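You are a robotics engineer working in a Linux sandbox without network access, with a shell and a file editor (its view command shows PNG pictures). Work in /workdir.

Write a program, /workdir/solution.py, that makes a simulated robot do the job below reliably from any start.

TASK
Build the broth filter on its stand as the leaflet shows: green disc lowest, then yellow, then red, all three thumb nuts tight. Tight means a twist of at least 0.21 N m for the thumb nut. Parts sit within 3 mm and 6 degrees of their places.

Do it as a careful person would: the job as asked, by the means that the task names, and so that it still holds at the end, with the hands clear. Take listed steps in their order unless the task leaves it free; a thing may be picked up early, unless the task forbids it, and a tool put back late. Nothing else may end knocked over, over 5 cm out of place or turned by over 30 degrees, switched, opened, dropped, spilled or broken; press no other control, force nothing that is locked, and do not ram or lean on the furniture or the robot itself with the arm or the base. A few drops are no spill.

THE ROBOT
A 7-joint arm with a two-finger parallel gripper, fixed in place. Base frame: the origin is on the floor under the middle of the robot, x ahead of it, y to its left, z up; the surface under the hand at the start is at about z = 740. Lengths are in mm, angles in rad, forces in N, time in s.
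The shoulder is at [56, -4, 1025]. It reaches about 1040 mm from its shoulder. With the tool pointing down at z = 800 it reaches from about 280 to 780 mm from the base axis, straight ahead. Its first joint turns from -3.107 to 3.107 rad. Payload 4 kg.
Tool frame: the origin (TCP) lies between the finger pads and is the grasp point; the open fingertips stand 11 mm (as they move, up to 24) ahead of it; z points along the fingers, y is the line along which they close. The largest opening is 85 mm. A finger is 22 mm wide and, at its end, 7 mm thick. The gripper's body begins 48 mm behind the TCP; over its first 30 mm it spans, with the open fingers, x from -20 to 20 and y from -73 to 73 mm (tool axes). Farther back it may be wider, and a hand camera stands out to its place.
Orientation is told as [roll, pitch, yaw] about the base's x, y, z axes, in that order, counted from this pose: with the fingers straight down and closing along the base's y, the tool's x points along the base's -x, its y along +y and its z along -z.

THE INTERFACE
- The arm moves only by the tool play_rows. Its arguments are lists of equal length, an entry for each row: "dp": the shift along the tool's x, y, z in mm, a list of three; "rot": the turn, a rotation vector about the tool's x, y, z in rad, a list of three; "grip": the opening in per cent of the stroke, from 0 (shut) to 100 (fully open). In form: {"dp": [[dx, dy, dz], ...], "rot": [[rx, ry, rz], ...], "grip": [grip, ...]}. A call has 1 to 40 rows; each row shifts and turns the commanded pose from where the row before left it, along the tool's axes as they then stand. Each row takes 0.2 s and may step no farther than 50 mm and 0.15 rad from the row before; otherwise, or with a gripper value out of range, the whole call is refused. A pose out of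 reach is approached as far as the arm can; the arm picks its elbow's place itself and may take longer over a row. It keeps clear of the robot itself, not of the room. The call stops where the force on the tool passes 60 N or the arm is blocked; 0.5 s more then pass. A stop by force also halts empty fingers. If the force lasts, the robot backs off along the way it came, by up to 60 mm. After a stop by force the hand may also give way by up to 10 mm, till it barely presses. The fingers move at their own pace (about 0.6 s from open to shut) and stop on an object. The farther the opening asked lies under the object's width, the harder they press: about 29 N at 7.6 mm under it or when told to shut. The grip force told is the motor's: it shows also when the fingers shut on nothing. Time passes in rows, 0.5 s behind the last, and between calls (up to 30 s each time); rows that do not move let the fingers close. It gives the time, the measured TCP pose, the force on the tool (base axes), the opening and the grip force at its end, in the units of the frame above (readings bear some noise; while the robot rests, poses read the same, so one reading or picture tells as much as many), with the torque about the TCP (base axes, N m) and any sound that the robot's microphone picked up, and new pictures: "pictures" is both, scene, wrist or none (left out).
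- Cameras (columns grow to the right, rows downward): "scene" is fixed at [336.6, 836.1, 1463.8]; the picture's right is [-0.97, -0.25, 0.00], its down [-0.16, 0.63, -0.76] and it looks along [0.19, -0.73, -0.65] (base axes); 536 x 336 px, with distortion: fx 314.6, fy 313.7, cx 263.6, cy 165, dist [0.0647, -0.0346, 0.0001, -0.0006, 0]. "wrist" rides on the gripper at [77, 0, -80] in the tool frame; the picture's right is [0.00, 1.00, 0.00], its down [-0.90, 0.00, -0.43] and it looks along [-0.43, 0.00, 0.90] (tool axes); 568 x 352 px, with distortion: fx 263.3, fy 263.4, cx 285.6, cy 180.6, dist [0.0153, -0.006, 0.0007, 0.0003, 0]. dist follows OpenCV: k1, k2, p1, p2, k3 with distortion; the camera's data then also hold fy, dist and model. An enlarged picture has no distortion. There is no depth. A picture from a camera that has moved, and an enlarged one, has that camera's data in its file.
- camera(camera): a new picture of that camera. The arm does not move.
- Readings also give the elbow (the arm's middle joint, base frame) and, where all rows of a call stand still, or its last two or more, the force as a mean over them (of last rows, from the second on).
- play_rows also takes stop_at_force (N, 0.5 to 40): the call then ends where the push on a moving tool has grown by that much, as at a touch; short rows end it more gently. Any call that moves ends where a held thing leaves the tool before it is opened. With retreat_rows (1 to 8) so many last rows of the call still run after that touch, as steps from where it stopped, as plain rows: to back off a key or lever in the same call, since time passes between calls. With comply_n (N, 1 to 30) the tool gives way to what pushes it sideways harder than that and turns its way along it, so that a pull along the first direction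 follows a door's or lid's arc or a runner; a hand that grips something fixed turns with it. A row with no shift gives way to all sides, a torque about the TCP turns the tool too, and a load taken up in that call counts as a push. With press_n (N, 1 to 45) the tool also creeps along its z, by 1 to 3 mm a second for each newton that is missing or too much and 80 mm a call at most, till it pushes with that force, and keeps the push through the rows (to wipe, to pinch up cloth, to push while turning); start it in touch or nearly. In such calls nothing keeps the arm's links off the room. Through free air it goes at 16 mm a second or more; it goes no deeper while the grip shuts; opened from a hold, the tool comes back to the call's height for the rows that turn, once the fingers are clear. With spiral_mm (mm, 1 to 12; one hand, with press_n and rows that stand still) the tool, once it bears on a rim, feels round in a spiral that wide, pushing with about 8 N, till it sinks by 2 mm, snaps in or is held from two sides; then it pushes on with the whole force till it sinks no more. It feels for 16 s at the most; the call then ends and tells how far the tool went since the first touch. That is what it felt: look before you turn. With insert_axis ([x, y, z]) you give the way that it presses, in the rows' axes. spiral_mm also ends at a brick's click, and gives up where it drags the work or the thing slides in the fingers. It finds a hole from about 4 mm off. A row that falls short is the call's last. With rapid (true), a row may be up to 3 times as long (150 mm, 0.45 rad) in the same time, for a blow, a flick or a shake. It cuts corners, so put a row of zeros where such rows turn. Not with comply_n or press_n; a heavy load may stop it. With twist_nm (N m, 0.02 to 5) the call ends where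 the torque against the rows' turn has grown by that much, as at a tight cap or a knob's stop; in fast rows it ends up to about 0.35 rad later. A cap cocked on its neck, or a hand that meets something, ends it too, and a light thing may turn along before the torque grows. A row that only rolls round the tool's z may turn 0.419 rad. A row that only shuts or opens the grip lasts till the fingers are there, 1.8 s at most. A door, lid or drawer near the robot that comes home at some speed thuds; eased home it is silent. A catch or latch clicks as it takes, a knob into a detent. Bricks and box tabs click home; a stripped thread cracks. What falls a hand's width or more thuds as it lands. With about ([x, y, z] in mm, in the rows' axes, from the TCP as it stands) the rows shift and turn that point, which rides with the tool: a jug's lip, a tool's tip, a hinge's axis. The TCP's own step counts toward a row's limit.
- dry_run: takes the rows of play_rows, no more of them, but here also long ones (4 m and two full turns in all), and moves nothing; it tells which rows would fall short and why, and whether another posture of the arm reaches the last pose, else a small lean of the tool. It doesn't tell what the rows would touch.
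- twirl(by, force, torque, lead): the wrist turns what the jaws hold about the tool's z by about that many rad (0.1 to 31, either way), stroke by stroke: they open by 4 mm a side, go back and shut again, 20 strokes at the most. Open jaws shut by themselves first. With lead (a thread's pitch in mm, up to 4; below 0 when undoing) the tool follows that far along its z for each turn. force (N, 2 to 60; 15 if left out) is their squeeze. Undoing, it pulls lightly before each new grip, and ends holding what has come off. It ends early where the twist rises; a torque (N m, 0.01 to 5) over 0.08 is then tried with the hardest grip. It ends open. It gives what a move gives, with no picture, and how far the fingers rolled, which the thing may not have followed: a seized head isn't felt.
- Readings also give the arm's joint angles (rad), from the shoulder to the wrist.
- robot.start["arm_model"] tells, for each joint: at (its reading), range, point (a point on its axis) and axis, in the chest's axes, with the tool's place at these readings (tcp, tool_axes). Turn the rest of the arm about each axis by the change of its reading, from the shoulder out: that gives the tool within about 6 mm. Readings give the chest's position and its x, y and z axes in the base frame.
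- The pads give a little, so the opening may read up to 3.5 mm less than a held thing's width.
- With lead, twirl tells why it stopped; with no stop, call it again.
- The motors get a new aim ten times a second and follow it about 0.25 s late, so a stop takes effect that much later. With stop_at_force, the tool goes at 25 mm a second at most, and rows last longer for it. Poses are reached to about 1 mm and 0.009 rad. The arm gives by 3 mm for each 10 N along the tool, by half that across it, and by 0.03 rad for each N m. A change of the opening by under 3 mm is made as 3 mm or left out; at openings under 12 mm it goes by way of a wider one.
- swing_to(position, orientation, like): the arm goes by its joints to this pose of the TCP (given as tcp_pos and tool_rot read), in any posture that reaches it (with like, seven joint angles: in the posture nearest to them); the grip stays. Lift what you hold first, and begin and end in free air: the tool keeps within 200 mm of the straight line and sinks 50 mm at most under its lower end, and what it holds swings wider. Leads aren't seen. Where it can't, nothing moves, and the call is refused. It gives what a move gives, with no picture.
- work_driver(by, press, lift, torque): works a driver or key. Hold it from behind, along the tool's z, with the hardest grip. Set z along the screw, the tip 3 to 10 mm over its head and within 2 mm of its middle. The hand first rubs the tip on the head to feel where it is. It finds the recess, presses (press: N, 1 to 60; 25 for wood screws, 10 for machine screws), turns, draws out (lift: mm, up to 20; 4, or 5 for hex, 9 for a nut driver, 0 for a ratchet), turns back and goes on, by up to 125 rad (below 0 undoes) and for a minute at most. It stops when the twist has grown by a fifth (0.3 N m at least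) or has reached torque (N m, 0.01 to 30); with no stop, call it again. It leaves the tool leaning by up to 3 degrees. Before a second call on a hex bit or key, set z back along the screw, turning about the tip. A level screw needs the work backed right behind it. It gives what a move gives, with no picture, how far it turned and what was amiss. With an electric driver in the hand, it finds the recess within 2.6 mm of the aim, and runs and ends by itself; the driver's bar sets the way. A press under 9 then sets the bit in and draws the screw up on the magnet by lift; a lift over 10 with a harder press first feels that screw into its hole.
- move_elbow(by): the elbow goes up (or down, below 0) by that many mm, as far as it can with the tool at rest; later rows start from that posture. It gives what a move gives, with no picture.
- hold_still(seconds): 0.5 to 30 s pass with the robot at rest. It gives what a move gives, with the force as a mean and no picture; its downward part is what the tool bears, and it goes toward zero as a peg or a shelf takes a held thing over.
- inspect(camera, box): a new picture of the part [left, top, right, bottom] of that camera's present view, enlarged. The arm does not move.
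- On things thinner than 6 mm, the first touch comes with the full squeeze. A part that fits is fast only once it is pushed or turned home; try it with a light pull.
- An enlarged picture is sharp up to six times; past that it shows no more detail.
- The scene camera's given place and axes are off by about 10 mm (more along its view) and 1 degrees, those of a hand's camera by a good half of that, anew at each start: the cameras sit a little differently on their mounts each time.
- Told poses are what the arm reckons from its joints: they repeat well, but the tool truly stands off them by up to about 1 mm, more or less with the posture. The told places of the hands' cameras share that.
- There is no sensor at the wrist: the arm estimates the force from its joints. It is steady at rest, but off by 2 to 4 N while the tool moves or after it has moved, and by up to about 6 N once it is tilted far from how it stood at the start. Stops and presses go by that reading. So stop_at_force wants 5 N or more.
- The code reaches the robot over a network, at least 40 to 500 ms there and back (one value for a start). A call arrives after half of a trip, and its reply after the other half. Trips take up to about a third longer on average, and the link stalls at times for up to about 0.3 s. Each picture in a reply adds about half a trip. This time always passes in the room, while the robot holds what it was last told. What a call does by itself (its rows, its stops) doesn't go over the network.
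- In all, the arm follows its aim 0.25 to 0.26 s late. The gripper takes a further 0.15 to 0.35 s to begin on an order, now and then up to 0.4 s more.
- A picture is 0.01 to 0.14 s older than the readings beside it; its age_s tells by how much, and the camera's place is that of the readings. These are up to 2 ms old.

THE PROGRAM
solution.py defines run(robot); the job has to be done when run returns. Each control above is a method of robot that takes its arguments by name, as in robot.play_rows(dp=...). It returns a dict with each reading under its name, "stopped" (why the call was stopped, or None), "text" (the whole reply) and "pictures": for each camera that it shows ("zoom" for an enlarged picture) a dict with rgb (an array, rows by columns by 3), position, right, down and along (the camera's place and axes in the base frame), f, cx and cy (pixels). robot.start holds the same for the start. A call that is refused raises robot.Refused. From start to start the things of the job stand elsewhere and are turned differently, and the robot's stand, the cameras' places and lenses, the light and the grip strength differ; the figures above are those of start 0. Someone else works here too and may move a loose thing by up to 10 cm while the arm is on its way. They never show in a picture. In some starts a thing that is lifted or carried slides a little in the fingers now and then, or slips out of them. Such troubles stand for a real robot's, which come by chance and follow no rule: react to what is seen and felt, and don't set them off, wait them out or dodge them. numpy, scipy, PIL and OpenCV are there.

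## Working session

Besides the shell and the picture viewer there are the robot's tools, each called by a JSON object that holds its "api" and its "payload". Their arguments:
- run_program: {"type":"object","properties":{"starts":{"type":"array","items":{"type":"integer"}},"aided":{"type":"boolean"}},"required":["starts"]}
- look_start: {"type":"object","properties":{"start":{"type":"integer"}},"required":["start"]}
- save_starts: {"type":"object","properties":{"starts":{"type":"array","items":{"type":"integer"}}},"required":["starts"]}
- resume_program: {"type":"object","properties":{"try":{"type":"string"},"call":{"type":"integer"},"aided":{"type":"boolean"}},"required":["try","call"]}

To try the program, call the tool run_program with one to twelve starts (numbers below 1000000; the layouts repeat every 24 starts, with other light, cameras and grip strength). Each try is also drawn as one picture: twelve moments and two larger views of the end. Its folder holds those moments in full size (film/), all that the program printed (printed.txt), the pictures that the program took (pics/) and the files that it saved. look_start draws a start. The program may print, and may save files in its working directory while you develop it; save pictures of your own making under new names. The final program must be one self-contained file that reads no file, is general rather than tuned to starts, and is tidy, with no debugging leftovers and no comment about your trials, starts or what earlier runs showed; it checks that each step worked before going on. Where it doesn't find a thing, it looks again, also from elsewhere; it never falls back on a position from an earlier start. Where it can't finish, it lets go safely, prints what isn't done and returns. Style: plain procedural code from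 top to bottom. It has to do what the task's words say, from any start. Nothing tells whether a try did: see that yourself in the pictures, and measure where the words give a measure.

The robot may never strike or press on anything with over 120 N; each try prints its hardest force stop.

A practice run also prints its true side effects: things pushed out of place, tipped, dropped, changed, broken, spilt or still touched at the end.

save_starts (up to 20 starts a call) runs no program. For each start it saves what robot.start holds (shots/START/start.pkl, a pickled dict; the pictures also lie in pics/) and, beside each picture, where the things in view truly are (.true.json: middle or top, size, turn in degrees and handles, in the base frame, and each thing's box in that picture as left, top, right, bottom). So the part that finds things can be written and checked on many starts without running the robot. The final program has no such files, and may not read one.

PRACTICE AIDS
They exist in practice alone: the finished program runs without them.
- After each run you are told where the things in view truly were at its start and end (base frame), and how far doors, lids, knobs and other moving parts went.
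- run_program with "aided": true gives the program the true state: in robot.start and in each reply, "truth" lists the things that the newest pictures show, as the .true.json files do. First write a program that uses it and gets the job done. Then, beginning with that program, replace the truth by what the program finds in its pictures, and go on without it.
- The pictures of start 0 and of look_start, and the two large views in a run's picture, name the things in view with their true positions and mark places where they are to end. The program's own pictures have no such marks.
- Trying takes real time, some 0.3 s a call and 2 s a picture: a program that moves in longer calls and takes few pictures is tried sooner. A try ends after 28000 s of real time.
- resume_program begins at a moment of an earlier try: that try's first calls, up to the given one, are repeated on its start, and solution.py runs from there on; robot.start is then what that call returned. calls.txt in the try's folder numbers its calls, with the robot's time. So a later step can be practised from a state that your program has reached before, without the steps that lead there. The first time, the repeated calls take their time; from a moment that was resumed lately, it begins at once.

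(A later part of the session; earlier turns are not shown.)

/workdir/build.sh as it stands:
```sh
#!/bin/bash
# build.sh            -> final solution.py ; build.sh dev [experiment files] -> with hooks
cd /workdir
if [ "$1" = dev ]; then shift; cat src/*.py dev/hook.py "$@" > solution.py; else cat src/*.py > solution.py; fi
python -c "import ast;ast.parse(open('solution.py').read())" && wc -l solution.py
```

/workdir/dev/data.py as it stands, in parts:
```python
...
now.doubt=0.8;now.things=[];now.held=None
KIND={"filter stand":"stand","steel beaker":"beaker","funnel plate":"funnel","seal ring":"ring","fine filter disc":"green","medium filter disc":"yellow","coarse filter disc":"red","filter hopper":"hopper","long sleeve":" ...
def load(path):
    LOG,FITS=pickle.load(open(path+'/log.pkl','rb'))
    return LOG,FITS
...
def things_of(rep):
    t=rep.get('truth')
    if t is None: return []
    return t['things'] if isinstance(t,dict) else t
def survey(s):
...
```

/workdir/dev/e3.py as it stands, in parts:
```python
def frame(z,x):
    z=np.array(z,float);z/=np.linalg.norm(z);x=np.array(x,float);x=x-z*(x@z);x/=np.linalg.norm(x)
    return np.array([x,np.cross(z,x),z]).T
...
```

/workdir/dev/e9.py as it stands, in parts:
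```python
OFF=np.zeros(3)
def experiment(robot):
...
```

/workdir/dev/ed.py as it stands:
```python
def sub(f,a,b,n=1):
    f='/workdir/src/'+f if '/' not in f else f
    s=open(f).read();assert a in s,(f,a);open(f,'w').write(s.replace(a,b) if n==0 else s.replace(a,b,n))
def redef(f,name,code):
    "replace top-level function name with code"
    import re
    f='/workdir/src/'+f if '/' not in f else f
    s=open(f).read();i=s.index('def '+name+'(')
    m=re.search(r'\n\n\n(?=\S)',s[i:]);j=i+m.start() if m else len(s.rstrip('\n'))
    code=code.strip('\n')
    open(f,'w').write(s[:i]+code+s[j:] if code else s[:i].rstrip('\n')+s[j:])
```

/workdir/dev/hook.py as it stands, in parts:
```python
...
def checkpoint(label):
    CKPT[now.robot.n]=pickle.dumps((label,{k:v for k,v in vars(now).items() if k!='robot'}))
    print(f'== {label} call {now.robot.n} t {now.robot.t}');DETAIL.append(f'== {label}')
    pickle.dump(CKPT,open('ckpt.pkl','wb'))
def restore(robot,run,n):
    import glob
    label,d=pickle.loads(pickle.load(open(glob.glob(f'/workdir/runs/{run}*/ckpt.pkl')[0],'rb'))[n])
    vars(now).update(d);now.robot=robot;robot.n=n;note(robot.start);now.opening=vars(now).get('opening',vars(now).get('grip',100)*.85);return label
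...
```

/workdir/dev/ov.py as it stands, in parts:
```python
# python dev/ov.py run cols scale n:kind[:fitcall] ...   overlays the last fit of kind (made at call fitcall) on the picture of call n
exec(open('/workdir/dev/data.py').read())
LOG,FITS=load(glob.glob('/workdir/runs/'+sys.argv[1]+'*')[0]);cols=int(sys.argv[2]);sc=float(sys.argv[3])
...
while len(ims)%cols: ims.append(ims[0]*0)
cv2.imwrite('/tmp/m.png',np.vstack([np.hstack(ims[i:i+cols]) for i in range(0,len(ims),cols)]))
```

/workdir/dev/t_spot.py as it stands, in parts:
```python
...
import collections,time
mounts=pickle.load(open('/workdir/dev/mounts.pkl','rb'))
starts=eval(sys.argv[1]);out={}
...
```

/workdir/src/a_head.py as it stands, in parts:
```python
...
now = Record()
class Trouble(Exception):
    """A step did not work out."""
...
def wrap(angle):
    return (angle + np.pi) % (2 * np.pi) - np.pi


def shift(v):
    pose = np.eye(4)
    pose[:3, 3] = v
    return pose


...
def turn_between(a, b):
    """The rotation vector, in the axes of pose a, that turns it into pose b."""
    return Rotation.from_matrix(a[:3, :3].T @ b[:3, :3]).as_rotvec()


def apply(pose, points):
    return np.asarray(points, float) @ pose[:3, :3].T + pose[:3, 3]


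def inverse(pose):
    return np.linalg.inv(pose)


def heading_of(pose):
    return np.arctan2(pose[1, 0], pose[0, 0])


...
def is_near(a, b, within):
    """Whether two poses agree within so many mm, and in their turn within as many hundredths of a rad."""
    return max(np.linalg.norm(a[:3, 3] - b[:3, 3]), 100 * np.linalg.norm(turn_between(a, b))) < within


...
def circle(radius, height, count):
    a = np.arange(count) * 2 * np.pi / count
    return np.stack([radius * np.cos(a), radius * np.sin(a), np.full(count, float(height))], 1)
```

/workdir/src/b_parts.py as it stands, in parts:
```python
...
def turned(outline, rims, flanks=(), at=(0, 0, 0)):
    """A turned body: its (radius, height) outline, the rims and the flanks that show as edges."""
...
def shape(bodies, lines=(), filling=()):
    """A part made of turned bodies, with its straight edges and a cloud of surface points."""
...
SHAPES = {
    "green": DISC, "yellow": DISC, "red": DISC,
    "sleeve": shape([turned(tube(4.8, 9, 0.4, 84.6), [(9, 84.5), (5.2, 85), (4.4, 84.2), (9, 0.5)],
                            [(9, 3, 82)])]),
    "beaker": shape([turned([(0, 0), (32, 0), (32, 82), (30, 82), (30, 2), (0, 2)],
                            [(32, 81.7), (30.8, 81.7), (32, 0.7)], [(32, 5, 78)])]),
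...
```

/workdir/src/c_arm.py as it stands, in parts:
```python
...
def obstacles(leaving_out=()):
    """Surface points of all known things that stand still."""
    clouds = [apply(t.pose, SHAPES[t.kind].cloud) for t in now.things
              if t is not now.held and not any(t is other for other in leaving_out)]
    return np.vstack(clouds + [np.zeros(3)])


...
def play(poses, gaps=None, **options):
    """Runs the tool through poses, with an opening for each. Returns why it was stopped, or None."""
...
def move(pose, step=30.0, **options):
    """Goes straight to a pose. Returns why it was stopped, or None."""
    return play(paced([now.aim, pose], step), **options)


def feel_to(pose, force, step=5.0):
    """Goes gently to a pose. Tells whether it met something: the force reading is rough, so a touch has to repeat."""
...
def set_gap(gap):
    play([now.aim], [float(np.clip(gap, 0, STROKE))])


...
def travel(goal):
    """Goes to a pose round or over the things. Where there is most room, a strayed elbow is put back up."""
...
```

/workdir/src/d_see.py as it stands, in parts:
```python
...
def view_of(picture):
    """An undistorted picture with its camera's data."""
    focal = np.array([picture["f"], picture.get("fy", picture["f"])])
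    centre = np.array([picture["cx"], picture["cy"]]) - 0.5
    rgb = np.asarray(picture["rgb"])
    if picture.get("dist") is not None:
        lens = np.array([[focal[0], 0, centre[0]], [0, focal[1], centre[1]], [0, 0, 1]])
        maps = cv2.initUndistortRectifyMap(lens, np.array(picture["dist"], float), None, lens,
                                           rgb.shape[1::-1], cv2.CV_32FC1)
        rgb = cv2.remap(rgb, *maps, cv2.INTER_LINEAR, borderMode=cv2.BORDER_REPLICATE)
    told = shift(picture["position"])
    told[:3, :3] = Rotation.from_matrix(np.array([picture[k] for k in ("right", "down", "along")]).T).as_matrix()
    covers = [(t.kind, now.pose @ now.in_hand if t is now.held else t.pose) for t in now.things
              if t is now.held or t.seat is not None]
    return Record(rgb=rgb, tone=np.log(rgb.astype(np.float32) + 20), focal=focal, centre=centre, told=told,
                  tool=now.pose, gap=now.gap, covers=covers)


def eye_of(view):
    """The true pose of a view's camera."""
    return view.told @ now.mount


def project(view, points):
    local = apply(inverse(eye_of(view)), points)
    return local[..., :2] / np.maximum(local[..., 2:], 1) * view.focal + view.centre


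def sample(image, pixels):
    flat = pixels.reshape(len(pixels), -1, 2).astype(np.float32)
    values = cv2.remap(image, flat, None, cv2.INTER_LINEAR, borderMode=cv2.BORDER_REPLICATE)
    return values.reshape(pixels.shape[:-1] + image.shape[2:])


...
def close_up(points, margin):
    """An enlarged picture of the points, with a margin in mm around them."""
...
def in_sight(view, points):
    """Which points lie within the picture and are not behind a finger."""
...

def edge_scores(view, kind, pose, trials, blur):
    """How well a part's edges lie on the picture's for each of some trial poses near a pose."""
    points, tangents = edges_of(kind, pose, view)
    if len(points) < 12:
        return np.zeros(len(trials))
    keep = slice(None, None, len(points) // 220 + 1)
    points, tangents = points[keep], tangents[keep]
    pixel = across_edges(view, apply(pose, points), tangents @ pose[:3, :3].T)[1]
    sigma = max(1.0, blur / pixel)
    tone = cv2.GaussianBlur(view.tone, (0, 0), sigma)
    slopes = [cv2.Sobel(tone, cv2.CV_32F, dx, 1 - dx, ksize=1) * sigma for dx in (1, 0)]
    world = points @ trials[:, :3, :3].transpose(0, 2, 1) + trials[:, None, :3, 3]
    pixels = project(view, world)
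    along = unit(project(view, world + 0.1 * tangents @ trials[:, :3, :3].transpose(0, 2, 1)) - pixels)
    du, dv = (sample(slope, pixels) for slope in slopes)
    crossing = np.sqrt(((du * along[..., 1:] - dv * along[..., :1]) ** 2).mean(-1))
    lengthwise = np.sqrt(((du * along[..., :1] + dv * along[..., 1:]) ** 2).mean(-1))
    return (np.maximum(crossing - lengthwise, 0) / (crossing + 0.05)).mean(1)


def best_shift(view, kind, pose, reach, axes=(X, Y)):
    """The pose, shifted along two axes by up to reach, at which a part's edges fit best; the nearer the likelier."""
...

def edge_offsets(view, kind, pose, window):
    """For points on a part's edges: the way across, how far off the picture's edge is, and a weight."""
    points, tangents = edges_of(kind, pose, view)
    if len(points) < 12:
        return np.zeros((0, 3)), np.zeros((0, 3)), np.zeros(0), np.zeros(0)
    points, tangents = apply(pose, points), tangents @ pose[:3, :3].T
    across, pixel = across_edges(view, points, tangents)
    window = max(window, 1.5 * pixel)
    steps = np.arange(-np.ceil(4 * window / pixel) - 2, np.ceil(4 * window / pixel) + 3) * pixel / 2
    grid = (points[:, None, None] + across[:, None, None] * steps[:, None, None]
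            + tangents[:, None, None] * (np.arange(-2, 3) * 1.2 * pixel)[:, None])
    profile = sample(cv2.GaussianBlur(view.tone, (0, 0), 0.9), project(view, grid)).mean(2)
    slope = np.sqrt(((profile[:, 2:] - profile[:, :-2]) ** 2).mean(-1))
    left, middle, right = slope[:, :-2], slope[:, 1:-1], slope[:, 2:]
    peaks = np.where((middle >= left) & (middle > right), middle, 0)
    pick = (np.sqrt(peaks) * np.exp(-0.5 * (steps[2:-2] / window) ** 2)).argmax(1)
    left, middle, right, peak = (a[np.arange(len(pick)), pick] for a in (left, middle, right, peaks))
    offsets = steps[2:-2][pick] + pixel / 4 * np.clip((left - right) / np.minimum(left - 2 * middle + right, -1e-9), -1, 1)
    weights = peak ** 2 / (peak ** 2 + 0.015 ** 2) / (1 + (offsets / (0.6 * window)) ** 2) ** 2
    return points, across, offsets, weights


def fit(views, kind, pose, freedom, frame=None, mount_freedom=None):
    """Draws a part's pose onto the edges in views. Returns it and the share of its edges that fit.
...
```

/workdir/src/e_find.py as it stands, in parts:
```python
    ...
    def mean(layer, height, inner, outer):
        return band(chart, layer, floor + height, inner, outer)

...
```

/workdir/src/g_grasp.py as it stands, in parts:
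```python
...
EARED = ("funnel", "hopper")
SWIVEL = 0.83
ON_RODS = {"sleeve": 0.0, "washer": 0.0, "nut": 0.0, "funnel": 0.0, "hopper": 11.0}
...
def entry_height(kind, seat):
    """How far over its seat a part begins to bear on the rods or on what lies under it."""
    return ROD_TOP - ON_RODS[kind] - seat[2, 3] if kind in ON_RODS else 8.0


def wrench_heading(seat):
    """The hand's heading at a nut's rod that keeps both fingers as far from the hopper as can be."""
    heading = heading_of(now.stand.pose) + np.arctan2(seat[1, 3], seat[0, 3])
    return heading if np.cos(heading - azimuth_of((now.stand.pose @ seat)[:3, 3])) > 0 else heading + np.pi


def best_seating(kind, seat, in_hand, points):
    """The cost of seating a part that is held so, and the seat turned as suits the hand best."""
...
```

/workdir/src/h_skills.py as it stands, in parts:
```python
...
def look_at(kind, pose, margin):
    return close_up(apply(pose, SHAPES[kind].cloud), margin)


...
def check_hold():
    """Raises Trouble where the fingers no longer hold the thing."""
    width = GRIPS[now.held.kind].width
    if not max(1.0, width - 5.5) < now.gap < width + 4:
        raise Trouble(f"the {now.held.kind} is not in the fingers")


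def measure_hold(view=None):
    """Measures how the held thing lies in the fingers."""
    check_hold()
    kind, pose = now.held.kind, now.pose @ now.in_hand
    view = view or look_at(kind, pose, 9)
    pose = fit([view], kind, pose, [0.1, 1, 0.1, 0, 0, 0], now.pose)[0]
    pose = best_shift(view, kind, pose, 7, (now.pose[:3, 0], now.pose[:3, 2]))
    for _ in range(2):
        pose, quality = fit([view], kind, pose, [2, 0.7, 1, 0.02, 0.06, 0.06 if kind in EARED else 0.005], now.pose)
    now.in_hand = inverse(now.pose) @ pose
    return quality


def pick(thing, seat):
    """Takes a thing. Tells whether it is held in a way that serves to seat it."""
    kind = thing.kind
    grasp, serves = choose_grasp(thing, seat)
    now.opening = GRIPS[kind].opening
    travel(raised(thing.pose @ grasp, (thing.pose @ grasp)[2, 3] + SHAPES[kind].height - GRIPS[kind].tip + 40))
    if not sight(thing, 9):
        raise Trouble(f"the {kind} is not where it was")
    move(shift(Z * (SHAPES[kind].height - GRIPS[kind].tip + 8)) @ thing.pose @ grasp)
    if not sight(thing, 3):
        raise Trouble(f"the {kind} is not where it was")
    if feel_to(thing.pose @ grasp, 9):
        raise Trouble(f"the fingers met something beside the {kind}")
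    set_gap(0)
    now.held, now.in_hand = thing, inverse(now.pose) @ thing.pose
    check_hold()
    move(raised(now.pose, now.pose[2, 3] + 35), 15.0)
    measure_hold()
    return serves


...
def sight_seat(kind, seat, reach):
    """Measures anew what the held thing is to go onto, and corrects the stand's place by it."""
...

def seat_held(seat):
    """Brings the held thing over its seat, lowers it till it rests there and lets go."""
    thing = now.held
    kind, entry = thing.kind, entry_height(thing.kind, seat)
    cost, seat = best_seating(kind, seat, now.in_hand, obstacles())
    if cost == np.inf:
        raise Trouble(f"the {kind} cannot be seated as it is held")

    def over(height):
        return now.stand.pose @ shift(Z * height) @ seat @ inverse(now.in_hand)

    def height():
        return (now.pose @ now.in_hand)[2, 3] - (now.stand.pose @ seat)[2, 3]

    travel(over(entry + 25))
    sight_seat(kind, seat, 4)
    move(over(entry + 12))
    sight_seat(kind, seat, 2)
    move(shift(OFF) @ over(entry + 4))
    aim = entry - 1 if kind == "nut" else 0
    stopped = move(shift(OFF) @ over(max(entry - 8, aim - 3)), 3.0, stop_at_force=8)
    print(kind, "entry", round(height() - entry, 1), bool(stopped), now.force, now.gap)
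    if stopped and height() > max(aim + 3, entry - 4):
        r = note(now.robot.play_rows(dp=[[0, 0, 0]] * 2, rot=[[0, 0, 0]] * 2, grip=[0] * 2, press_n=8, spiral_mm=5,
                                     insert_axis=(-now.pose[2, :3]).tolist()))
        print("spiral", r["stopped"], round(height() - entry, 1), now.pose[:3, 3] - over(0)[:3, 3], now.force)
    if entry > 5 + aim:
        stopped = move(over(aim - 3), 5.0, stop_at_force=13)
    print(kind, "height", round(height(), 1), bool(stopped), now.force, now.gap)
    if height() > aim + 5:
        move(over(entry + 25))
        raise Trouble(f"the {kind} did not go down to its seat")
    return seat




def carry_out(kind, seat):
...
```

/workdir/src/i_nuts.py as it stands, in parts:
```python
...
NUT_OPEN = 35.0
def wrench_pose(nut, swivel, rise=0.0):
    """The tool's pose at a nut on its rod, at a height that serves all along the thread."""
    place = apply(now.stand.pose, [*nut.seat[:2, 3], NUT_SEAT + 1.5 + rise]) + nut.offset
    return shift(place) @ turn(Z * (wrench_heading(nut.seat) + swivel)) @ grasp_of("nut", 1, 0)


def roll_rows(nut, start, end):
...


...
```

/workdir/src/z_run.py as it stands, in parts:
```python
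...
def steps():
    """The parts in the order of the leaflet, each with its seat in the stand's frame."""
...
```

```bash
cd /workdir && cat > /tmp/blk.py <<'E'
exec(open('/workdir/dev/data.py').read())
M=pickle.load(open('/workdir/dev/mounts.pkl','rb'))
ims=[]
for s in range(24):
    v,z,T,st=survey(s);now.mount=M[s]
    c=np.mean([t['centre'] for t in T if t['name']=='long sleeve'],0);c[2]=748
    box=c+np.array([[x,y,0] for x in(-125,125) for y in(-125,125)])
    best=max(z+v,key=lambda w:in_sight(w,c+circle(105,0,24)).mean()**4*w.focal[0]/np.linalg.norm(eye_of(w)[:3,3]-c))
    t=np.arange(-125,125,1.0);g=np.stack(np.meshgrid(t,t),-1);P=np.dstack([c[0]-g[...,1],c[1]-g[...,0],np.full(g.shape[:2],748.)])
    im=np.ascontiguousarray(sample(best.rgb,project(best,P))[...,::-1]);im=(255*(im/255.)**.8).astype('u1');cv2.putText(im,str(s),(3,14),0,.5,(0,0,255),1);ims.append(im)
cv2.imwrite('/tmp/m.png',np.vstack([np.hstack(ims[i:i+6]) for i in range(0,24,6)]))
E
python /tmp/blk.py
```

```text
(no output)
```

View /tmp/m.png

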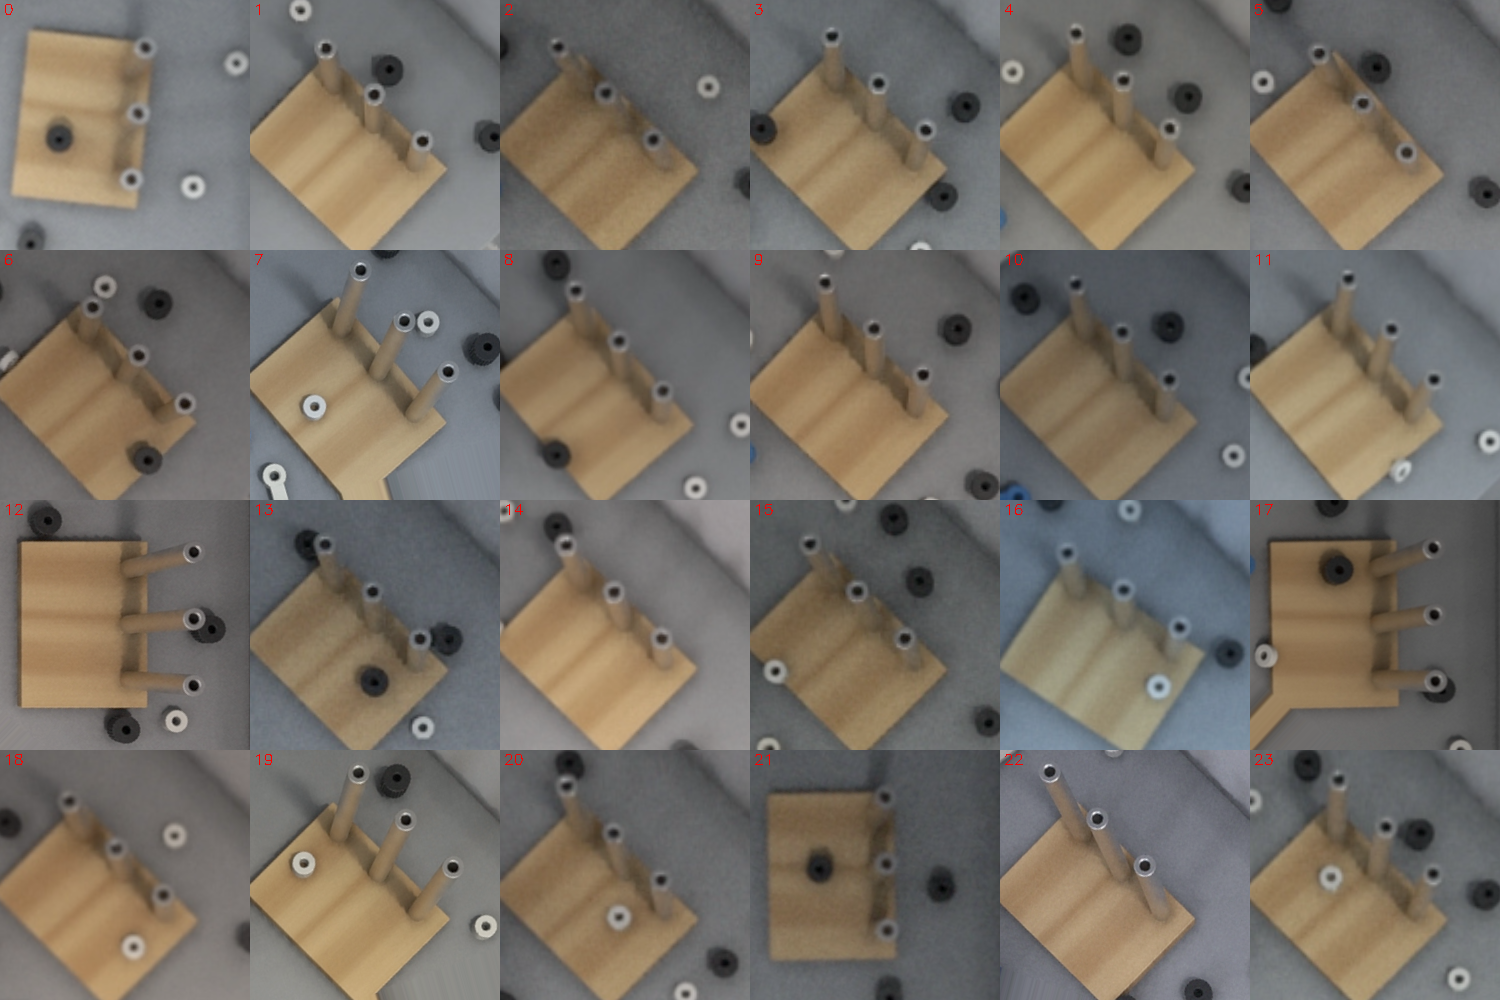

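```bash
cd /workdir && grep -v "want\|==" runs/019_start0/printed.txt | cut -c1-110 | head -50; grep "entry\|height\|seated" runs/025_start0/printed.txt | cut -c1-110
```

```text
stand [579.6  70.9 740. ] 0.23 19 [ -2.1  -1.4 -10. ] [-0.1  2.3 -5.1]
sleeve entry -1.2 True [0.2 0.  0.8] 18.2
spiral None -81.5 [ -2.7   3.2 162.6] [-2.2  1.8  0.8]
sleeve height -1.4 False [-4.1  5.5  4.2] 17.5
  seated [-0.5 -1.4 -0.1] 0.7 0.53
sleeve entry -7.3 False [-3.8 -3.4 -0.6] 17.5
sleeve height -0.9 False [-3.7 -2.4  3.3] 17.5
  seated [ 0.7 -0.7 -0. ] 0.9 0.54
sleeve entry -7.2 False [-3.4 -1.4  0.8] 18.2
sleeve height -0.7 False [-2.9 -5.1  1.8] 18.2
  seated [-0.3  0.1 -0.4] 0.7 0.19
beaker entry -8.4 False [-2.4 -1.1 -0.3] 63.7
beaker height -0.4 False [-2.4 -1.1 -0.3] 63.7
  seated [ 0.6  0.6 -0. ] 0.1 0.28
funnel entry -8.9 False [-2.4 -1.3  0.9] 71.6
funnel height -0.4 False [-2.5 -1.5  6.1] 71.6
  seated [ 1.  -0.   0.1] 0.2 0.32
ring entry -8.2 False [-2.8  1.6  0.8] 5.9
ring height -0.2 False [-2.8  1.6  0.8] 5.9
  seated [ 0.1  0.6 -0.5] 0.4 0.51
green entry -8.0 False [-3.8  0.2  2.2] 71.6
green height 0.0 False [-3.8  0.2  2.2] 71.6
  seated [-0.3 -0.4 -0.1] 0.3 0.46
ring entry -8.3 False [-2.  -0.8  1.2] 5.9
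ring height -0.3 False [-2.  -0.8  1.2] 5.9
  seated [0.9 0.8 0.2] 0.2 0.44
yellow entry -8.4 False [-2.5  0.3  1.2] 71.6
yellow height -0.4 False [-2.5  0.3  1.2] 71.6
  seated [ 0.5  0.2 -0.2] 0.2 0.47
ring entry -7.7 False [-2.7 -0.3  0.7] 5.9
ring height 0.3 False [-2.7 -0.3  0.7] 5.9
  seated [ 0.5  0.5 -0.4] 0.8 0.64
red entry -7.8 False [-1.7  0.4  3. ] 71.3
red height 0.2 False [-1.7  0.4  3. ] 71.3
  seated [-0.  -0.1 -0.2] 0.3 0.51
ring entry -9.0 False [-3.2 -1.   1.8] 4.3
ring height -1.0 False [-3.2 -1.   1.8] 4.3
  seated [-0.4 -0.7  0.4] 1.1 0.37
hopper entry -8.0 False [ 0.2 -2.1  1.9] 5.3
hopper height -0.5 False [-0.9 -0.9  5.6] 5.3
  seated [ 0.3 -0.6 -1. ] 0.7 0.32
cpu 78 calls 262
washer entry -8.0 False [-2.1  0.6  0.5] 22.1
washer height -2.3 False [-2.8 -0.3  0. ] 22.1
  seated [-0.4  0.2 -0. ] 0.4 0.24
nut entry -5.1 False [-1.4 -0.3  1.1] 28.1
nut height 8.6 False [-1.4 -0.3  1.1] 28.1
```

```bash
cd /workdir && cat > /tmp/ed2.py <<'E'
import sys;sys.path.insert(0,'/workdir/dev')
from ed import *
sub('d_see.py','''    sigma = max(1.0, blur / pixel)
    tone = cv2.GaussianBlur(view.tone, (0, 0), sigma)
    slopes = [cv2.Sobel(tone, cv2.CV_32F, dx, 1 - dx, ksize=1) * sigma for dx in (1, 0)]
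''','''    slopes = slopes_of(view, blur / pixel)
''')
sub('d_see.py','def edge_scores(','''def slopes_of(view, sigma):
    """How a picture's tone changes to the right and downward, when it is blurred by about sigma pixels."""
    sigma = 1.25 ** round(np.log(max(1.0, sigma)) / np.log(1.25))
    if sigma not in view.slopes:
        tone = cv2.GaussianBlur(view.tone, (0, 0), sigma)
        view.slopes[sigma] = [cv2.Sobel(tone, cv2.CV_32F, dx, 1 - dx, ksize=1) * sigma for dx in (1, 0)]
        view.slopes = dict(list(view.slopes.items())[-3:])
    return view.slopes[sigma]


def edge_scores(''')
sub('d_see.py','covers=covers)','covers=covers, slopes={})')
sub('d_see.py','def edge_offsets(','''def middle_of(kind, pose):
    return apply(pose, Z * SHAPES[kind].height / 2)


def rested(kind, poses, floor):
    """Poses raised or lowered till the part just touches a level floor."""
    poses, up = np.array(poses), np.array(poses)[..., 2, :3]
    slant = np.hypot(up[..., :1], up[..., 1:2])
    lows = [up @ body.at + (up[..., 2:] * body.outline[:, 1] - slant * body.outline[:, 0]).min(-1)
            for body in SHAPES[kind].bodies]
    poses[..., 2, 3] = floor - np.min(lows, axis=0)
    return poses


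def home_in(view, kind, pose, frame, spreads, floor=None):
    """Tries poses scattered ever more closely round the best so far, along and about the axes of frame."""
    scatter = np.random.default_rng(0).normal(size=(240, 6)) * spreads
    scatter[0], half, axes = 0, Z * SHAPES[kind].height / 2, frame[:3, :3]
    while True:
        trials = np.tile(np.eye(4), (len(scatter), 1, 1))
        trials[:, :3, :3] = Rotation.from_rotvec(scatter[:, 3:] @ axes.T).as_matrix() @ pose[:3, :3]
        trials[:, :3, 3] = middle_of(kind, pose) + scatter[:, :3] @ axes.T - trials[:, :3, :3] @ half
        trials = trials if floor is None else rested(kind, trials, floor)
        spread = scatter[:, :3].std(0).max()
        scores = edge_scores(view, kind, pose, trials, 0.2 + 0.5 * spread)
        pose, scatter = trials[scores.argmax()], -0.68 * scatter
        if spread < 0.35:
            return pose, scores.max()


def edge_offsets(''')
redef('h_skills.py','measure_hold','''
def measure_hold(view=None):
    """Measures how the held thing lies in the fingers. Only a clear turn in them is believed."""
    check_hold()
    kind, pose = now.held.kind, now.pose @ now.in_hand
    size = max(SHAPES[kind].radius, SHAPES[kind].height / 2)
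    view = view or look_at(kind, pose, 12)
    pose = fit([view], kind, pose, [0.1, 1, 0.1, 0, 0, 0], now.pose)[0]
    guesses = [best_shift(view, kind, pose, 9, (now.pose[:3, 0], now.pose[:3, 2])),
               home_in(view, kind, pose, now.pose, [3, 0.3, 3, 0, 0.15, 0])[0]]
    for _ in range(2):
        pivot = shift(middle_of(kind, pose) - now.pose[:3, 3]) @ now.pose
        fits = [fit([view], kind, guess, [2, 0.7, 1, 0.01, 0.06, 0.06 if kind in EARED else 0.005], pivot)
                for guess in guesses]
        guesses = [pose for pose, _ in fits]
    pose, quality = fits[1] if fits[1][1] > fits[0][1] + 0.06 else fits[0]
    if np.linalg.norm(turn_between(now.pose @ now.as_taken, pose)) * size < 1.3:
        taken = now.pose @ now.as_taken
        pose = shift(middle_of(kind, pose) - middle_of(kind, taken)) @ taken
        pose, quality = fit([view], kind, pose, [2, 0.7, 1, 0, 0, 0], now.pose)
    now.in_hand = inverse(now.pose) @ pose
    return quality
''')
sub('h_skills.py','''    now.held, now.in_hand = thing, inverse(now.pose) @ thing.pose
''','''    now.held = thing
    now.in_hand = now.as_taken = inverse(now.pose) @ thing.pose
''')
redef('h_skills.py','seat_held','''
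def seat_held(seat):
    """Brings the held thing over its seat and lowers it till it rests there. Returns the seat as it is turned."""
    kind, entry = now.held.kind, entry_height(now.held.kind, seat)
    cost, seat = best_seating(kind, seat, now.in_hand, obstacles())
    if cost == np.inf:
        raise Trouble(f"the {kind} cannot be seated as it is held")

    def over(height):
        return now.stand.pose @ shift(Z * height) @ seat @ inverse(now.in_hand)

    def height():
        return (now.pose @ now.in_hand)[2, 3] - (now.stand.pose @ seat)[2, 3]

    travel(over(entry + 25))
    for _ in range(3):
        sight_seat(kind, seat, 5)
        if is_near(now.aim, over(entry + 25), 3):
            break
        move(over(entry + 25))
    move(shift(OFF) @ over(entry + 12))
    move(shift(OFF) @ over(entry + 4))
    feel_to(shift(OFF) @ over(entry - (5.5 if kind == "nut" else 9)), 8, 3.0)
    print(kind, "entry", round(height() - entry, 1), now.force, now.gap)
    if height() > entry - 2.8:
        play([now.aim] * 2, press_n=8, spiral_mm=5, insert_axis=(-now.pose[2, :3]).tolist())
        now.aim = now.pose
        print("spiral", round(height() - entry, 1), now.pose[:3, 3] - over(0)[:3, 3], now.force)
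    if height() < entry - 2.8 and kind != "nut" and height() > 0.5:
        feel_to(over(-3), 13, 5.0)
    check_hold()
    if height() > (entry - 2.8 if kind == "nut" else 3):
        raise Trouble(f"the {kind} did not go down to its seat")
    return seat
''')
sub('g_grasp.py','if kind in ON_RODS else 8.0','if kind in ON_RODS else 6.0 if kind == "beaker" else 7.5')
sub('/workdir/dev/e9.py','OFF=np.zeros(3)','OFF=np.array([2.6,0.5,0])')
E
python /tmp/ed2.py; ./build.sh dev dev/e9.py
```

```text
1506 solution.py
```

{"api": "resume_program", "payload": {"try": "029_start0", "call": 396, "aided": true}}

```text
start 0: the program ran to its end; ended at 1214 s after 229 calls; force stops 0; side effects: none; picture: runs/031_start0/film.png
truly, at the start (base frame, mm): filter stand middle [581.0, 57.0, 874.0], turned -178.0 degrees; steel beaker middle [401.0, 19.0, 781.0], turned 17.0 degrees; funnel plate middle [416.0, -136.0, 753.0], turned -86.0 degrees; seal ring middle [370.0, 211.0, 749.0], turned 172.0 degrees; fine filter disc middle [498.0, 454.0, 753.0], turned -90.0 degrees; seal ring middle [510.0, 344.0, 749.0], turned -98.0 degrees; medium filter disc middle [486.0, 243.0, 753.0], turned -90.0 degrees; seal ring middle [394.0, 429.0, 749.0], turned -101.0 degrees; coarse filter disc middle [644.0, 214.0, 753.0], turned -175.0 degrees; seal ring middle [666.0, 464.0, 749.0], turned -105.0 degrees; filter hopper middle [611.0, -128.0, 769.0], turned -87.0 degrees; long sleeve middle [401.0, -345.0, 794.0], turned -96.0 degrees; thick washer middle [516.0, -463.0, 744.0], turned 78.0 degrees; long sleeve middle [455.0, -351.0, 794.0], turned -96.0 degrees; thick washer middle [392.0, -419.0, 744.0], turned -171.0 degrees; long sleeve middle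 [510.0, -357.0, 794.0], turned -96.0 degrees
truly, at the end (base frame, mm): filter stand middle [582.0, 56.0, 874.0], turned -177.0 degrees; steel beaker middle [582.0, 70.0, 799.0], turned -10.0 degrees; funnel plate middle [599.0, 81.0, 862.0], turned -57.0 degrees; seal ring middle [583.0, 71.0, 876.0], turned 107.0 degrees; fine filter disc middle [583.0, 70.0, 891.0], turned -77.0 degrees; seal ring middle [584.0, 70.0, 934.0], turned -95.0 degrees; medium filter disc middle [584.0, 70.0, 920.0], turned -147.0 degrees; seal ring middle [584.0, 71.0, 905.0], turned -119.0 degrees; coarse filter disc middle [583.0, 70.0, 949.0], turned 148.0 degrees; seal ring middle [582.0, 70.0, 963.0], turned -12.0 degrees; filter hopper middle [598.0, 80.0, 994.0], turned -57.0 degrees; long sleeve middle [585.0, -6.0, 806.0], turned 83.0 degrees; thick washer middle [645.0, 111.0, 991.0], turned 51.0 degrees; long sleeve middle [645.0, 112.0, 806.0], turned -83.0 degrees; long sleeve middle [514.0, 106.0, 806.0], turned -83.0 degrees; thick washer middle [514.0, 105.0, 990.0], turned -34.0 degrees
.171 mean force: [-1.59, -0.81, 7.96] | the tool went since the first touch: [-4.0, -0.8, -6.3] | stopped in row 2: it sank and bears again, or is held from two sides; the commanded pose is now the measured one
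spiral -7.4 [-0.7 -0.   6.3] [-2.4  0.4  1.8]
  seen 6.7 z1001.3 hz964.5 q0.39 0.50 [513.6 106.6] [-0.6  0.3] []
    842.6 None [-5.3 -0.1  1.4] 0.24 27.7 [ 0.2 -1.5]
    852.6 None [-5.6 -0.4 -0.1] 0.14 27.7 [ 0.2 -1.5]
    863.2 None [-4.4  0.6  0.5] 0.16 27.1 [ 0.2 -1.5]
    873.0 None [-5.8  0.1  0.2] 0.17 27.7 [ 0.2 -1.5]
    882.9 None [-4.9 -2.  -0.7] 0.1 28.1 [ 0.2 -1.5]
    893.2 None [-2.5 -1.1  0.3] 0.1 26.7 [ 0.2 -1.5]
    903.8 None [-3.6 -1.3  0.6] 0.11 28.1 [ 0.2 -1.5]
  seen 2.3 z996.8 hz964.5 q0.35 0.45 [513.6 106.1] [-0.5  0.2] [([584.0, -5.0, 1005.0], [997.0, 1013.0], 0)]
    916.9 None [-6.1  0.8  0.9] 0.13 28.1 [ 0.2 -1.4]
    926.8 None [-5.8 -0.1  0. ] 0.14 27.7 [ 0.2 -1.5]
  seen 0.7 z995.2 hz964.5 q0.34 0.53 [513.4 106.6] [-0.6  0.7] [([584.0, -5.0, 1005.0], [997.0, 1013.0], 0)]
== 19 call 438 t 933.4
0 turned 1.66 False 0.19 0.18 [-11.5  -0.2   0.3] 28.1
0 turned 1.66 False 0.1 0.07 [-6.7 -2.3 -0.6] 28.1
0 turned 1.66 False 0.22 0.1 [-5.2 -1.9  0.2] 27.1
[(965.0, 0)]
1 turned 1.66 False 0.2 0.16 [-9.9 -4.   1. ] 27.7
1 turned 1.67 False 0.16 0.09 [-1.6 -4.5  1.1] 28.1
1 turned 1.66 False 0.25 0.05 [-3.5 -3.   1.2] 27.1
[(965.0, 0)]
2 turned 1.66 False 0.21 0.2 [-8.6 -2.8  0. ] 27.1
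2 turned 1.66 False 0.18 0.17 [-2.7 -2.4  0.3] 27.7
2 turned 1.67 False 0.18 0.13 [-2.2 -2.6  0.9] 27.7
[(965.0, 0)]
3 turned 1.66 False 0.15 0.14 [-5.1 -3.1  1.9] 27.1
3 turned 1.66 False 0.06 0.18 [-1.8 -3.4  0.5] 27.1
3 turned 1.66 False 0.23 0.04 [-5.5 -0.3  1.6] 28.1
[(964.0, 0)]
4 turned 1.66 False 0.15 0.04 [-8.8 -2.8  3.2] 27.7
4 turned 1.66 False 0.18 0.16 [-1.6 -1.9 -1.2] 27.1
4 turned 1.65 False 0.18 -0.03 [-3.7  0.3  1.6] 28.1
[(964.0, 0)]
5 turned 1.65 False 0.15 0.03 [-6.1 -2.2  1.2] 27.7
5 turned 1.66 False 0.21 0.05 [-1.9 -3.3  0.6] 27.7
5 turned 0.49 True 0.12 0.19 [-1.6  0.1  1.7] 27.1
[(964.0, 0)]
6 turned 1.65 False 0.16 0.01 [-6.2 -0.7  0.4] 27.1
6 turned 1.66 False 0.15 0.06 [ 1.6 -0.8 -0.6] 28.1
6 turned 0.02 True 0.14 0.2 [-1.5  0.3  0.9] 27.7
[(964.0, 0)]
== 20 call 579 t 1173.1
[0.03, -0.05, 0.03, 0.09, 0.28, -0.12, -0.07, -0.02, -0.02, 0.16, 0.1, -0.16, -0.06, 0.04, 0.1, 0.13, -0.07] 27.1
[0.12, -0.11, -0.11, 0.03, 0.15, 0.11, -0.27, -0.08, 0.05, 0.06, 0.25, -0.05, -0.09, -0.0, 0.1, 0.08, 0.03] 27.1
[]
cpu 14 calls 230
```

```bash
cd /workdir
grep -h "twirl" runs/022_start0/printed.txt runs/022_start0/detail.txt | cut -c1-420 | head -4
cat > dev/e9.py <<'E'
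OFF=np.zeros(3)
def yaw(nut):
    close_up(middle_of('nut',nut.pose)[None],1)
    L=[t for t in now.robot.last if t['name']=='thumb nut' and np.linalg.norm(np.array(t['centre'])-nut.pose[:3,3])<20]
    return (np.radians(L[0]['yaw']),L[0]['foot_top_z'][0]) if L else (np.nan,0)
def stroke(nut,tw):
    move(wrench_pose(nut,SWIVEL));y0=yaw(nut)
    set_gap(0);t0=now.twist
    st=play(roll_rows(nut,SWIVEL,-SWIVEL),**({'twist_nm':tw} if tw else {}))
    s=f"{wrap(wrench_heading(nut.seat)+SWIVEL-heading_of(now.pose)):.2f}{'*' if st else ' '} T{t0-now.twist:.2f}"
    set_gap(NUT_OPEN);y1=yaw(nut)
    return bool(st),s+f" nut{wrap(y0[0]-y1[0]):.2f} z{y1[1]:.0f}"
def experiment(robot):
    np.set_printoptions(precision=1,suppress=True)
    restore(robot,'029_start0',396)
    carry_out(*steps()[18])
    checkpoint(19)
    nuts=[t for t in things_of('nut') if t.seat is not None]
    L=[]
    for i in range(6): play([now.aim]);L.append(round(now.twist,2))
    print(L)
    for rnd in range(7):
        tight=0;out=[]
        for nut in nuts:
            travel(wrench_pose(nut,SWIVEL,22))
            for k in range(2):
                st,s=stroke(nut,0.3);out.append(s)
                if st: break
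            tight+=st;out.append('|')
            move(shift(Z*22)@now.aim)
        print(rnd,'; '.join(out))
        if tight==3: break
    checkpoint(20)
    for nut in nuts:
        travel(wrench_pose(nut,SWIVEL,22))
        print('; '.join(stroke(nut,tw)[1] for tw in (0,0,0.3,0.4,0.5,0.65)))
        move(shift(Z*22)@now.aim)
    move(shift(Z*40)@now.aim);now.robot.camera(camera='wrist')
E
./build.sh dev dev/e9.py
```

```text
   #300 t765.1 twirl n0 {'by': 31, 'force': 15, 'torque': 0.26, 'lead': 1.25} p[578.8, 27.7, 1031.3] F[-1.9, -2.3, 0.9] g5.9 q3=-0.058 mean force: [-2.18, 0.39, 1.35] | fingers rolled: 6.283 | strokes: 3 | stopped: the grip shut on nothing
   #294 t569.4 twirl n0 {'by': 31, 'force': 15, 'torque': 0.26, 'lead': 1.25} p[584.1, -4.0, 1029.3] F[-0.7, 0.7, 0.2] g42.2 q3=0.724 mean force: [-0.99, 0.78, 0.44] | fingers rolled: 14.486 | strokes: 6
   #296 t642.0 twirl n0 {'by': 31, 'force': 15, 'torque': 0.26, 'lead': 1.25} p[583.1, -3.6, 1025.6] F[-3.2, -0.1, 0.4] g41.2 q3=0.728 mean force: [-3.23, -0.1, 0.46] | fingers rolled: 15.708 | strokes: 6
   #298 t701.2 twirl n0 {'by': 31, 'force': 15, 'torque': 0.26, 'lead': 1.25} p[584.3, -4.3, 1023.3] F[-2.6, -3.3, 1.1] g40.9 q3=0.733 mean force: [-2.44, -2.33, -0.19] | fingers rolled: 12.566 | strokes: 5
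1519 solution.py
```

{"api": "resume_program", "payload": {"try": "029_start0", "call": 396, "aided": true}}

```text
start 0: the program ran to its end; ended at 1304 s after 327 calls; force stops 0; side effects: none; picture: runs/032_start0/film.png
truly, at the start (base frame, mm): filter stand middle [581.0, 57.0, 874.0], turned -178.0 degrees; steel beaker middle [401.0, 19.0, 781.0], turned 17.0 degrees; funnel plate middle [416.0, -136.0, 753.0], turned -86.0 degrees; seal ring middle [370.0, 211.0, 749.0], turned 172.0 degrees; fine filter disc middle [498.0, 454.0, 753.0], turned -90.0 degrees; seal ring middle [510.0, 344.0, 749.0], turned -98.0 degrees; medium filter disc middle [486.0, 243.0, 753.0], turned -90.0 degrees; seal ring middle [394.0, 429.0, 749.0], turned -101.0 degrees; coarse filter disc middle [644.0, 214.0, 753.0], turned -175.0 degrees; seal ring middle [666.0, 464.0, 749.0], turned -105.0 degrees; filter hopper middle [611.0, -128.0, 769.0], turned -87.0 degrees; long sleeve middle [401.0, -345.0, 794.0], turned -96.0 degrees; thick washer middle [516.0, -463.0, 744.0], turned 78.0 degrees; long sleeve middle [455.0, -351.0, 794.0], turned -96.0 degrees; thick washer middle [392.0, -419.0, 744.0], turned -171.0 degrees; long sleeve middle [510.0, -357.0, 794.0], turned -96.0 degrees
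truly, at the end (base frame, mm): filter stand middle [583.0, 55.0, 874.0], turned -177.0 degrees; steel beaker middle [582.0, 70.0, 799.0], turned -10.0 degrees; funnel plate middle [599.0, 80.0, 862.0], turned -58.0 degrees; seal ring middle [584.0, 70.0, 876.0], turned 106.0 degrees; fine filter disc middle [584.0, 70.0, 891.0], turned -77.0 degrees; seal ring middle [584.0, 70.0, 934.0], turned -95.0 degrees; medium filter disc middle [585.0, 70.0, 920.0], turned -147.0 degrees; seal ring middle [584.0, 70.0, 905.0], turned -119.0 degrees; coarse filter disc middle [583.0, 70.0, 949.0], turned 148.0 degrees; seal ring middle [583.0, 70.0, 963.0], turned -13.0 degrees; filter hopper middle [598.0, 80.0, 993.0], turned -58.0 degrees; long sleeve middle [585.0, -6.0, 806.0], turned 83.0 degrees; thick washer middle [646.0, 111.0, 990.0], turned 51.0 degrees; long sleeve middle [646.0, 111.0, 806.0], turned -84.0 degrees; long sleeve middle [515.0, 106.0, 806.0], turned -83.0 degrees; thick washer middle [515.0, 105.0, 990.0], turned -34.0 degrees
nut entry -2.5 [-2.3 -0.5  7.6] 27.1
   #412 t821.3 play_rows n2 {'press_n': 8, 'spiral_mm': 5, 'insert_axis': [-0.0029999955000020243, -0.0, 0.9999955000033748]} p[515.0, 107.9, 1033.0] F[-2.2, -1.0, 2.2] g27.1 q3=-0.171 mean force: [-3.5, -0.85, 8.42] | the tool went since the first touch: [-1.4, 0.1, -5.1] | stopped in row 2: it sank and bears again, or is held from two sides; the commanded pose is now the measured one
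spiral -7.6 [-1.  -0.   6.1] [-2.2 -1.   2.2]
  seen 6.7 z1001.2 hz964.3 q0.36 0.49 [513.7 106.4] [-0.4  0.6] []
    838.4 None [-4.1  2.4  0. ] 0.18 27.7 [ 0.2 -1.5]
    847.9 None [-4.   0.2  0. ] 0.15 28.1 [ 0.2 -1.4]
    858.1 None [-6.9  3.   0.5] 0.12 27.1 [ 0.2 -1.5]
    868.3 None [-3.5  2.7  0.5] 0.03 27.7 [ 0.2 -1.5]
    878.1 None [-5.  -0.2 -0.1] 0.08 28.1 [ 0.2 -1.5]
    887.9 None [-5.7  0.   1.1] 0.07 27.1 [ 0.2 -1.5]
    898.0 None [-5.   0.3  0. ] 0.08 28.1 [ 0.2 -1.4]
  seen 2.0 z996.5 hz964.4 q0.37 0.50 [513.6 106.4] [-0.3  0.7] [([584.0, -5.0, 1005.0], [997.0, 1013.0], 0)]
    911.8 None [-6.4 -0.6  1. ] 0.15 27.7 [ 0.2 -1.4]
    916.7 None [-4.8  2.3  1.1] 0.19 27.1 [ 0.2 -1.4]
  seen 1.0 z995.6 hz964.4 q0.35 0.54 [513.6 106.5] [-0.3  0.6] []
== 19 call 437 t 922.7
[0.26, 0.26, 0.26, 0.27, 0.27, 0.25]
0 1.66  T0.07 nutnan z0; 1.66  T-0.03 nutnan z0; |; 1.66  T0.01 nutnan z0; 1.67  T0.07 nutnan z0; |; 1.66  T0.01 nutnan z0; 1.66  T0.18 nutnan z0; |
1 1.66  T0.04 nutnan z0; 1.66  T0.09 nutnan z0; |; 1.67  T0.04 nutnan z0; 1.66  T-0.10 nutnan z0; |; 1.67  T0.01 nutnan z0; 1.67  T0.06 nutnan z0; |
2 1.66  T0.04 nutnan z0; 1.66  T-0.00 nutnan z0; |; 1.66  T0.13 nutnan z0; 1.67  T0.06 nutnan z0; |; 1.66  T0.07 nutnan z0; 0.67* T-0.08 nutnan z0; |
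3 1.65  T0.17 nutnan z0; 0.32* T0.02 nutnan z0; |; 1.66  T0.07 nutnan z0; 1.49* T-0.27 nutnan z0; |; 0.14* T-0.26 nutnan z0; |
== 20 call 607 t 1155.1
1.65  T-0.14 nutnan z0; 1.66  T0.29 nutnan z0; 0.43* T0.09 nutnan z0; 0.48* T0.01 nutnan z0; 1.65  T0.15 nutnan z0; 1.65  T0.12 nutnan z0
1.65  T0.34 nutnan z0; 1.65  T0.27 nutnan z0; 0.08* T0.01 nutnan z0; 0.06* T0.17 nutnan z0; 1.65  T0.33 nutnan z0; 1.65  T0.32 nutnan z0
1.65  T0.29 nutnan z0; 1.65  T0.12 nutnan z0; 0.07* T-0.15 nutnan z0; 0.58* T-0.06 nutnan z0; 1.65  T0.38 nutnan z0; 1.65  T0.50 nutnan z0
cpu 12 calls 328
```

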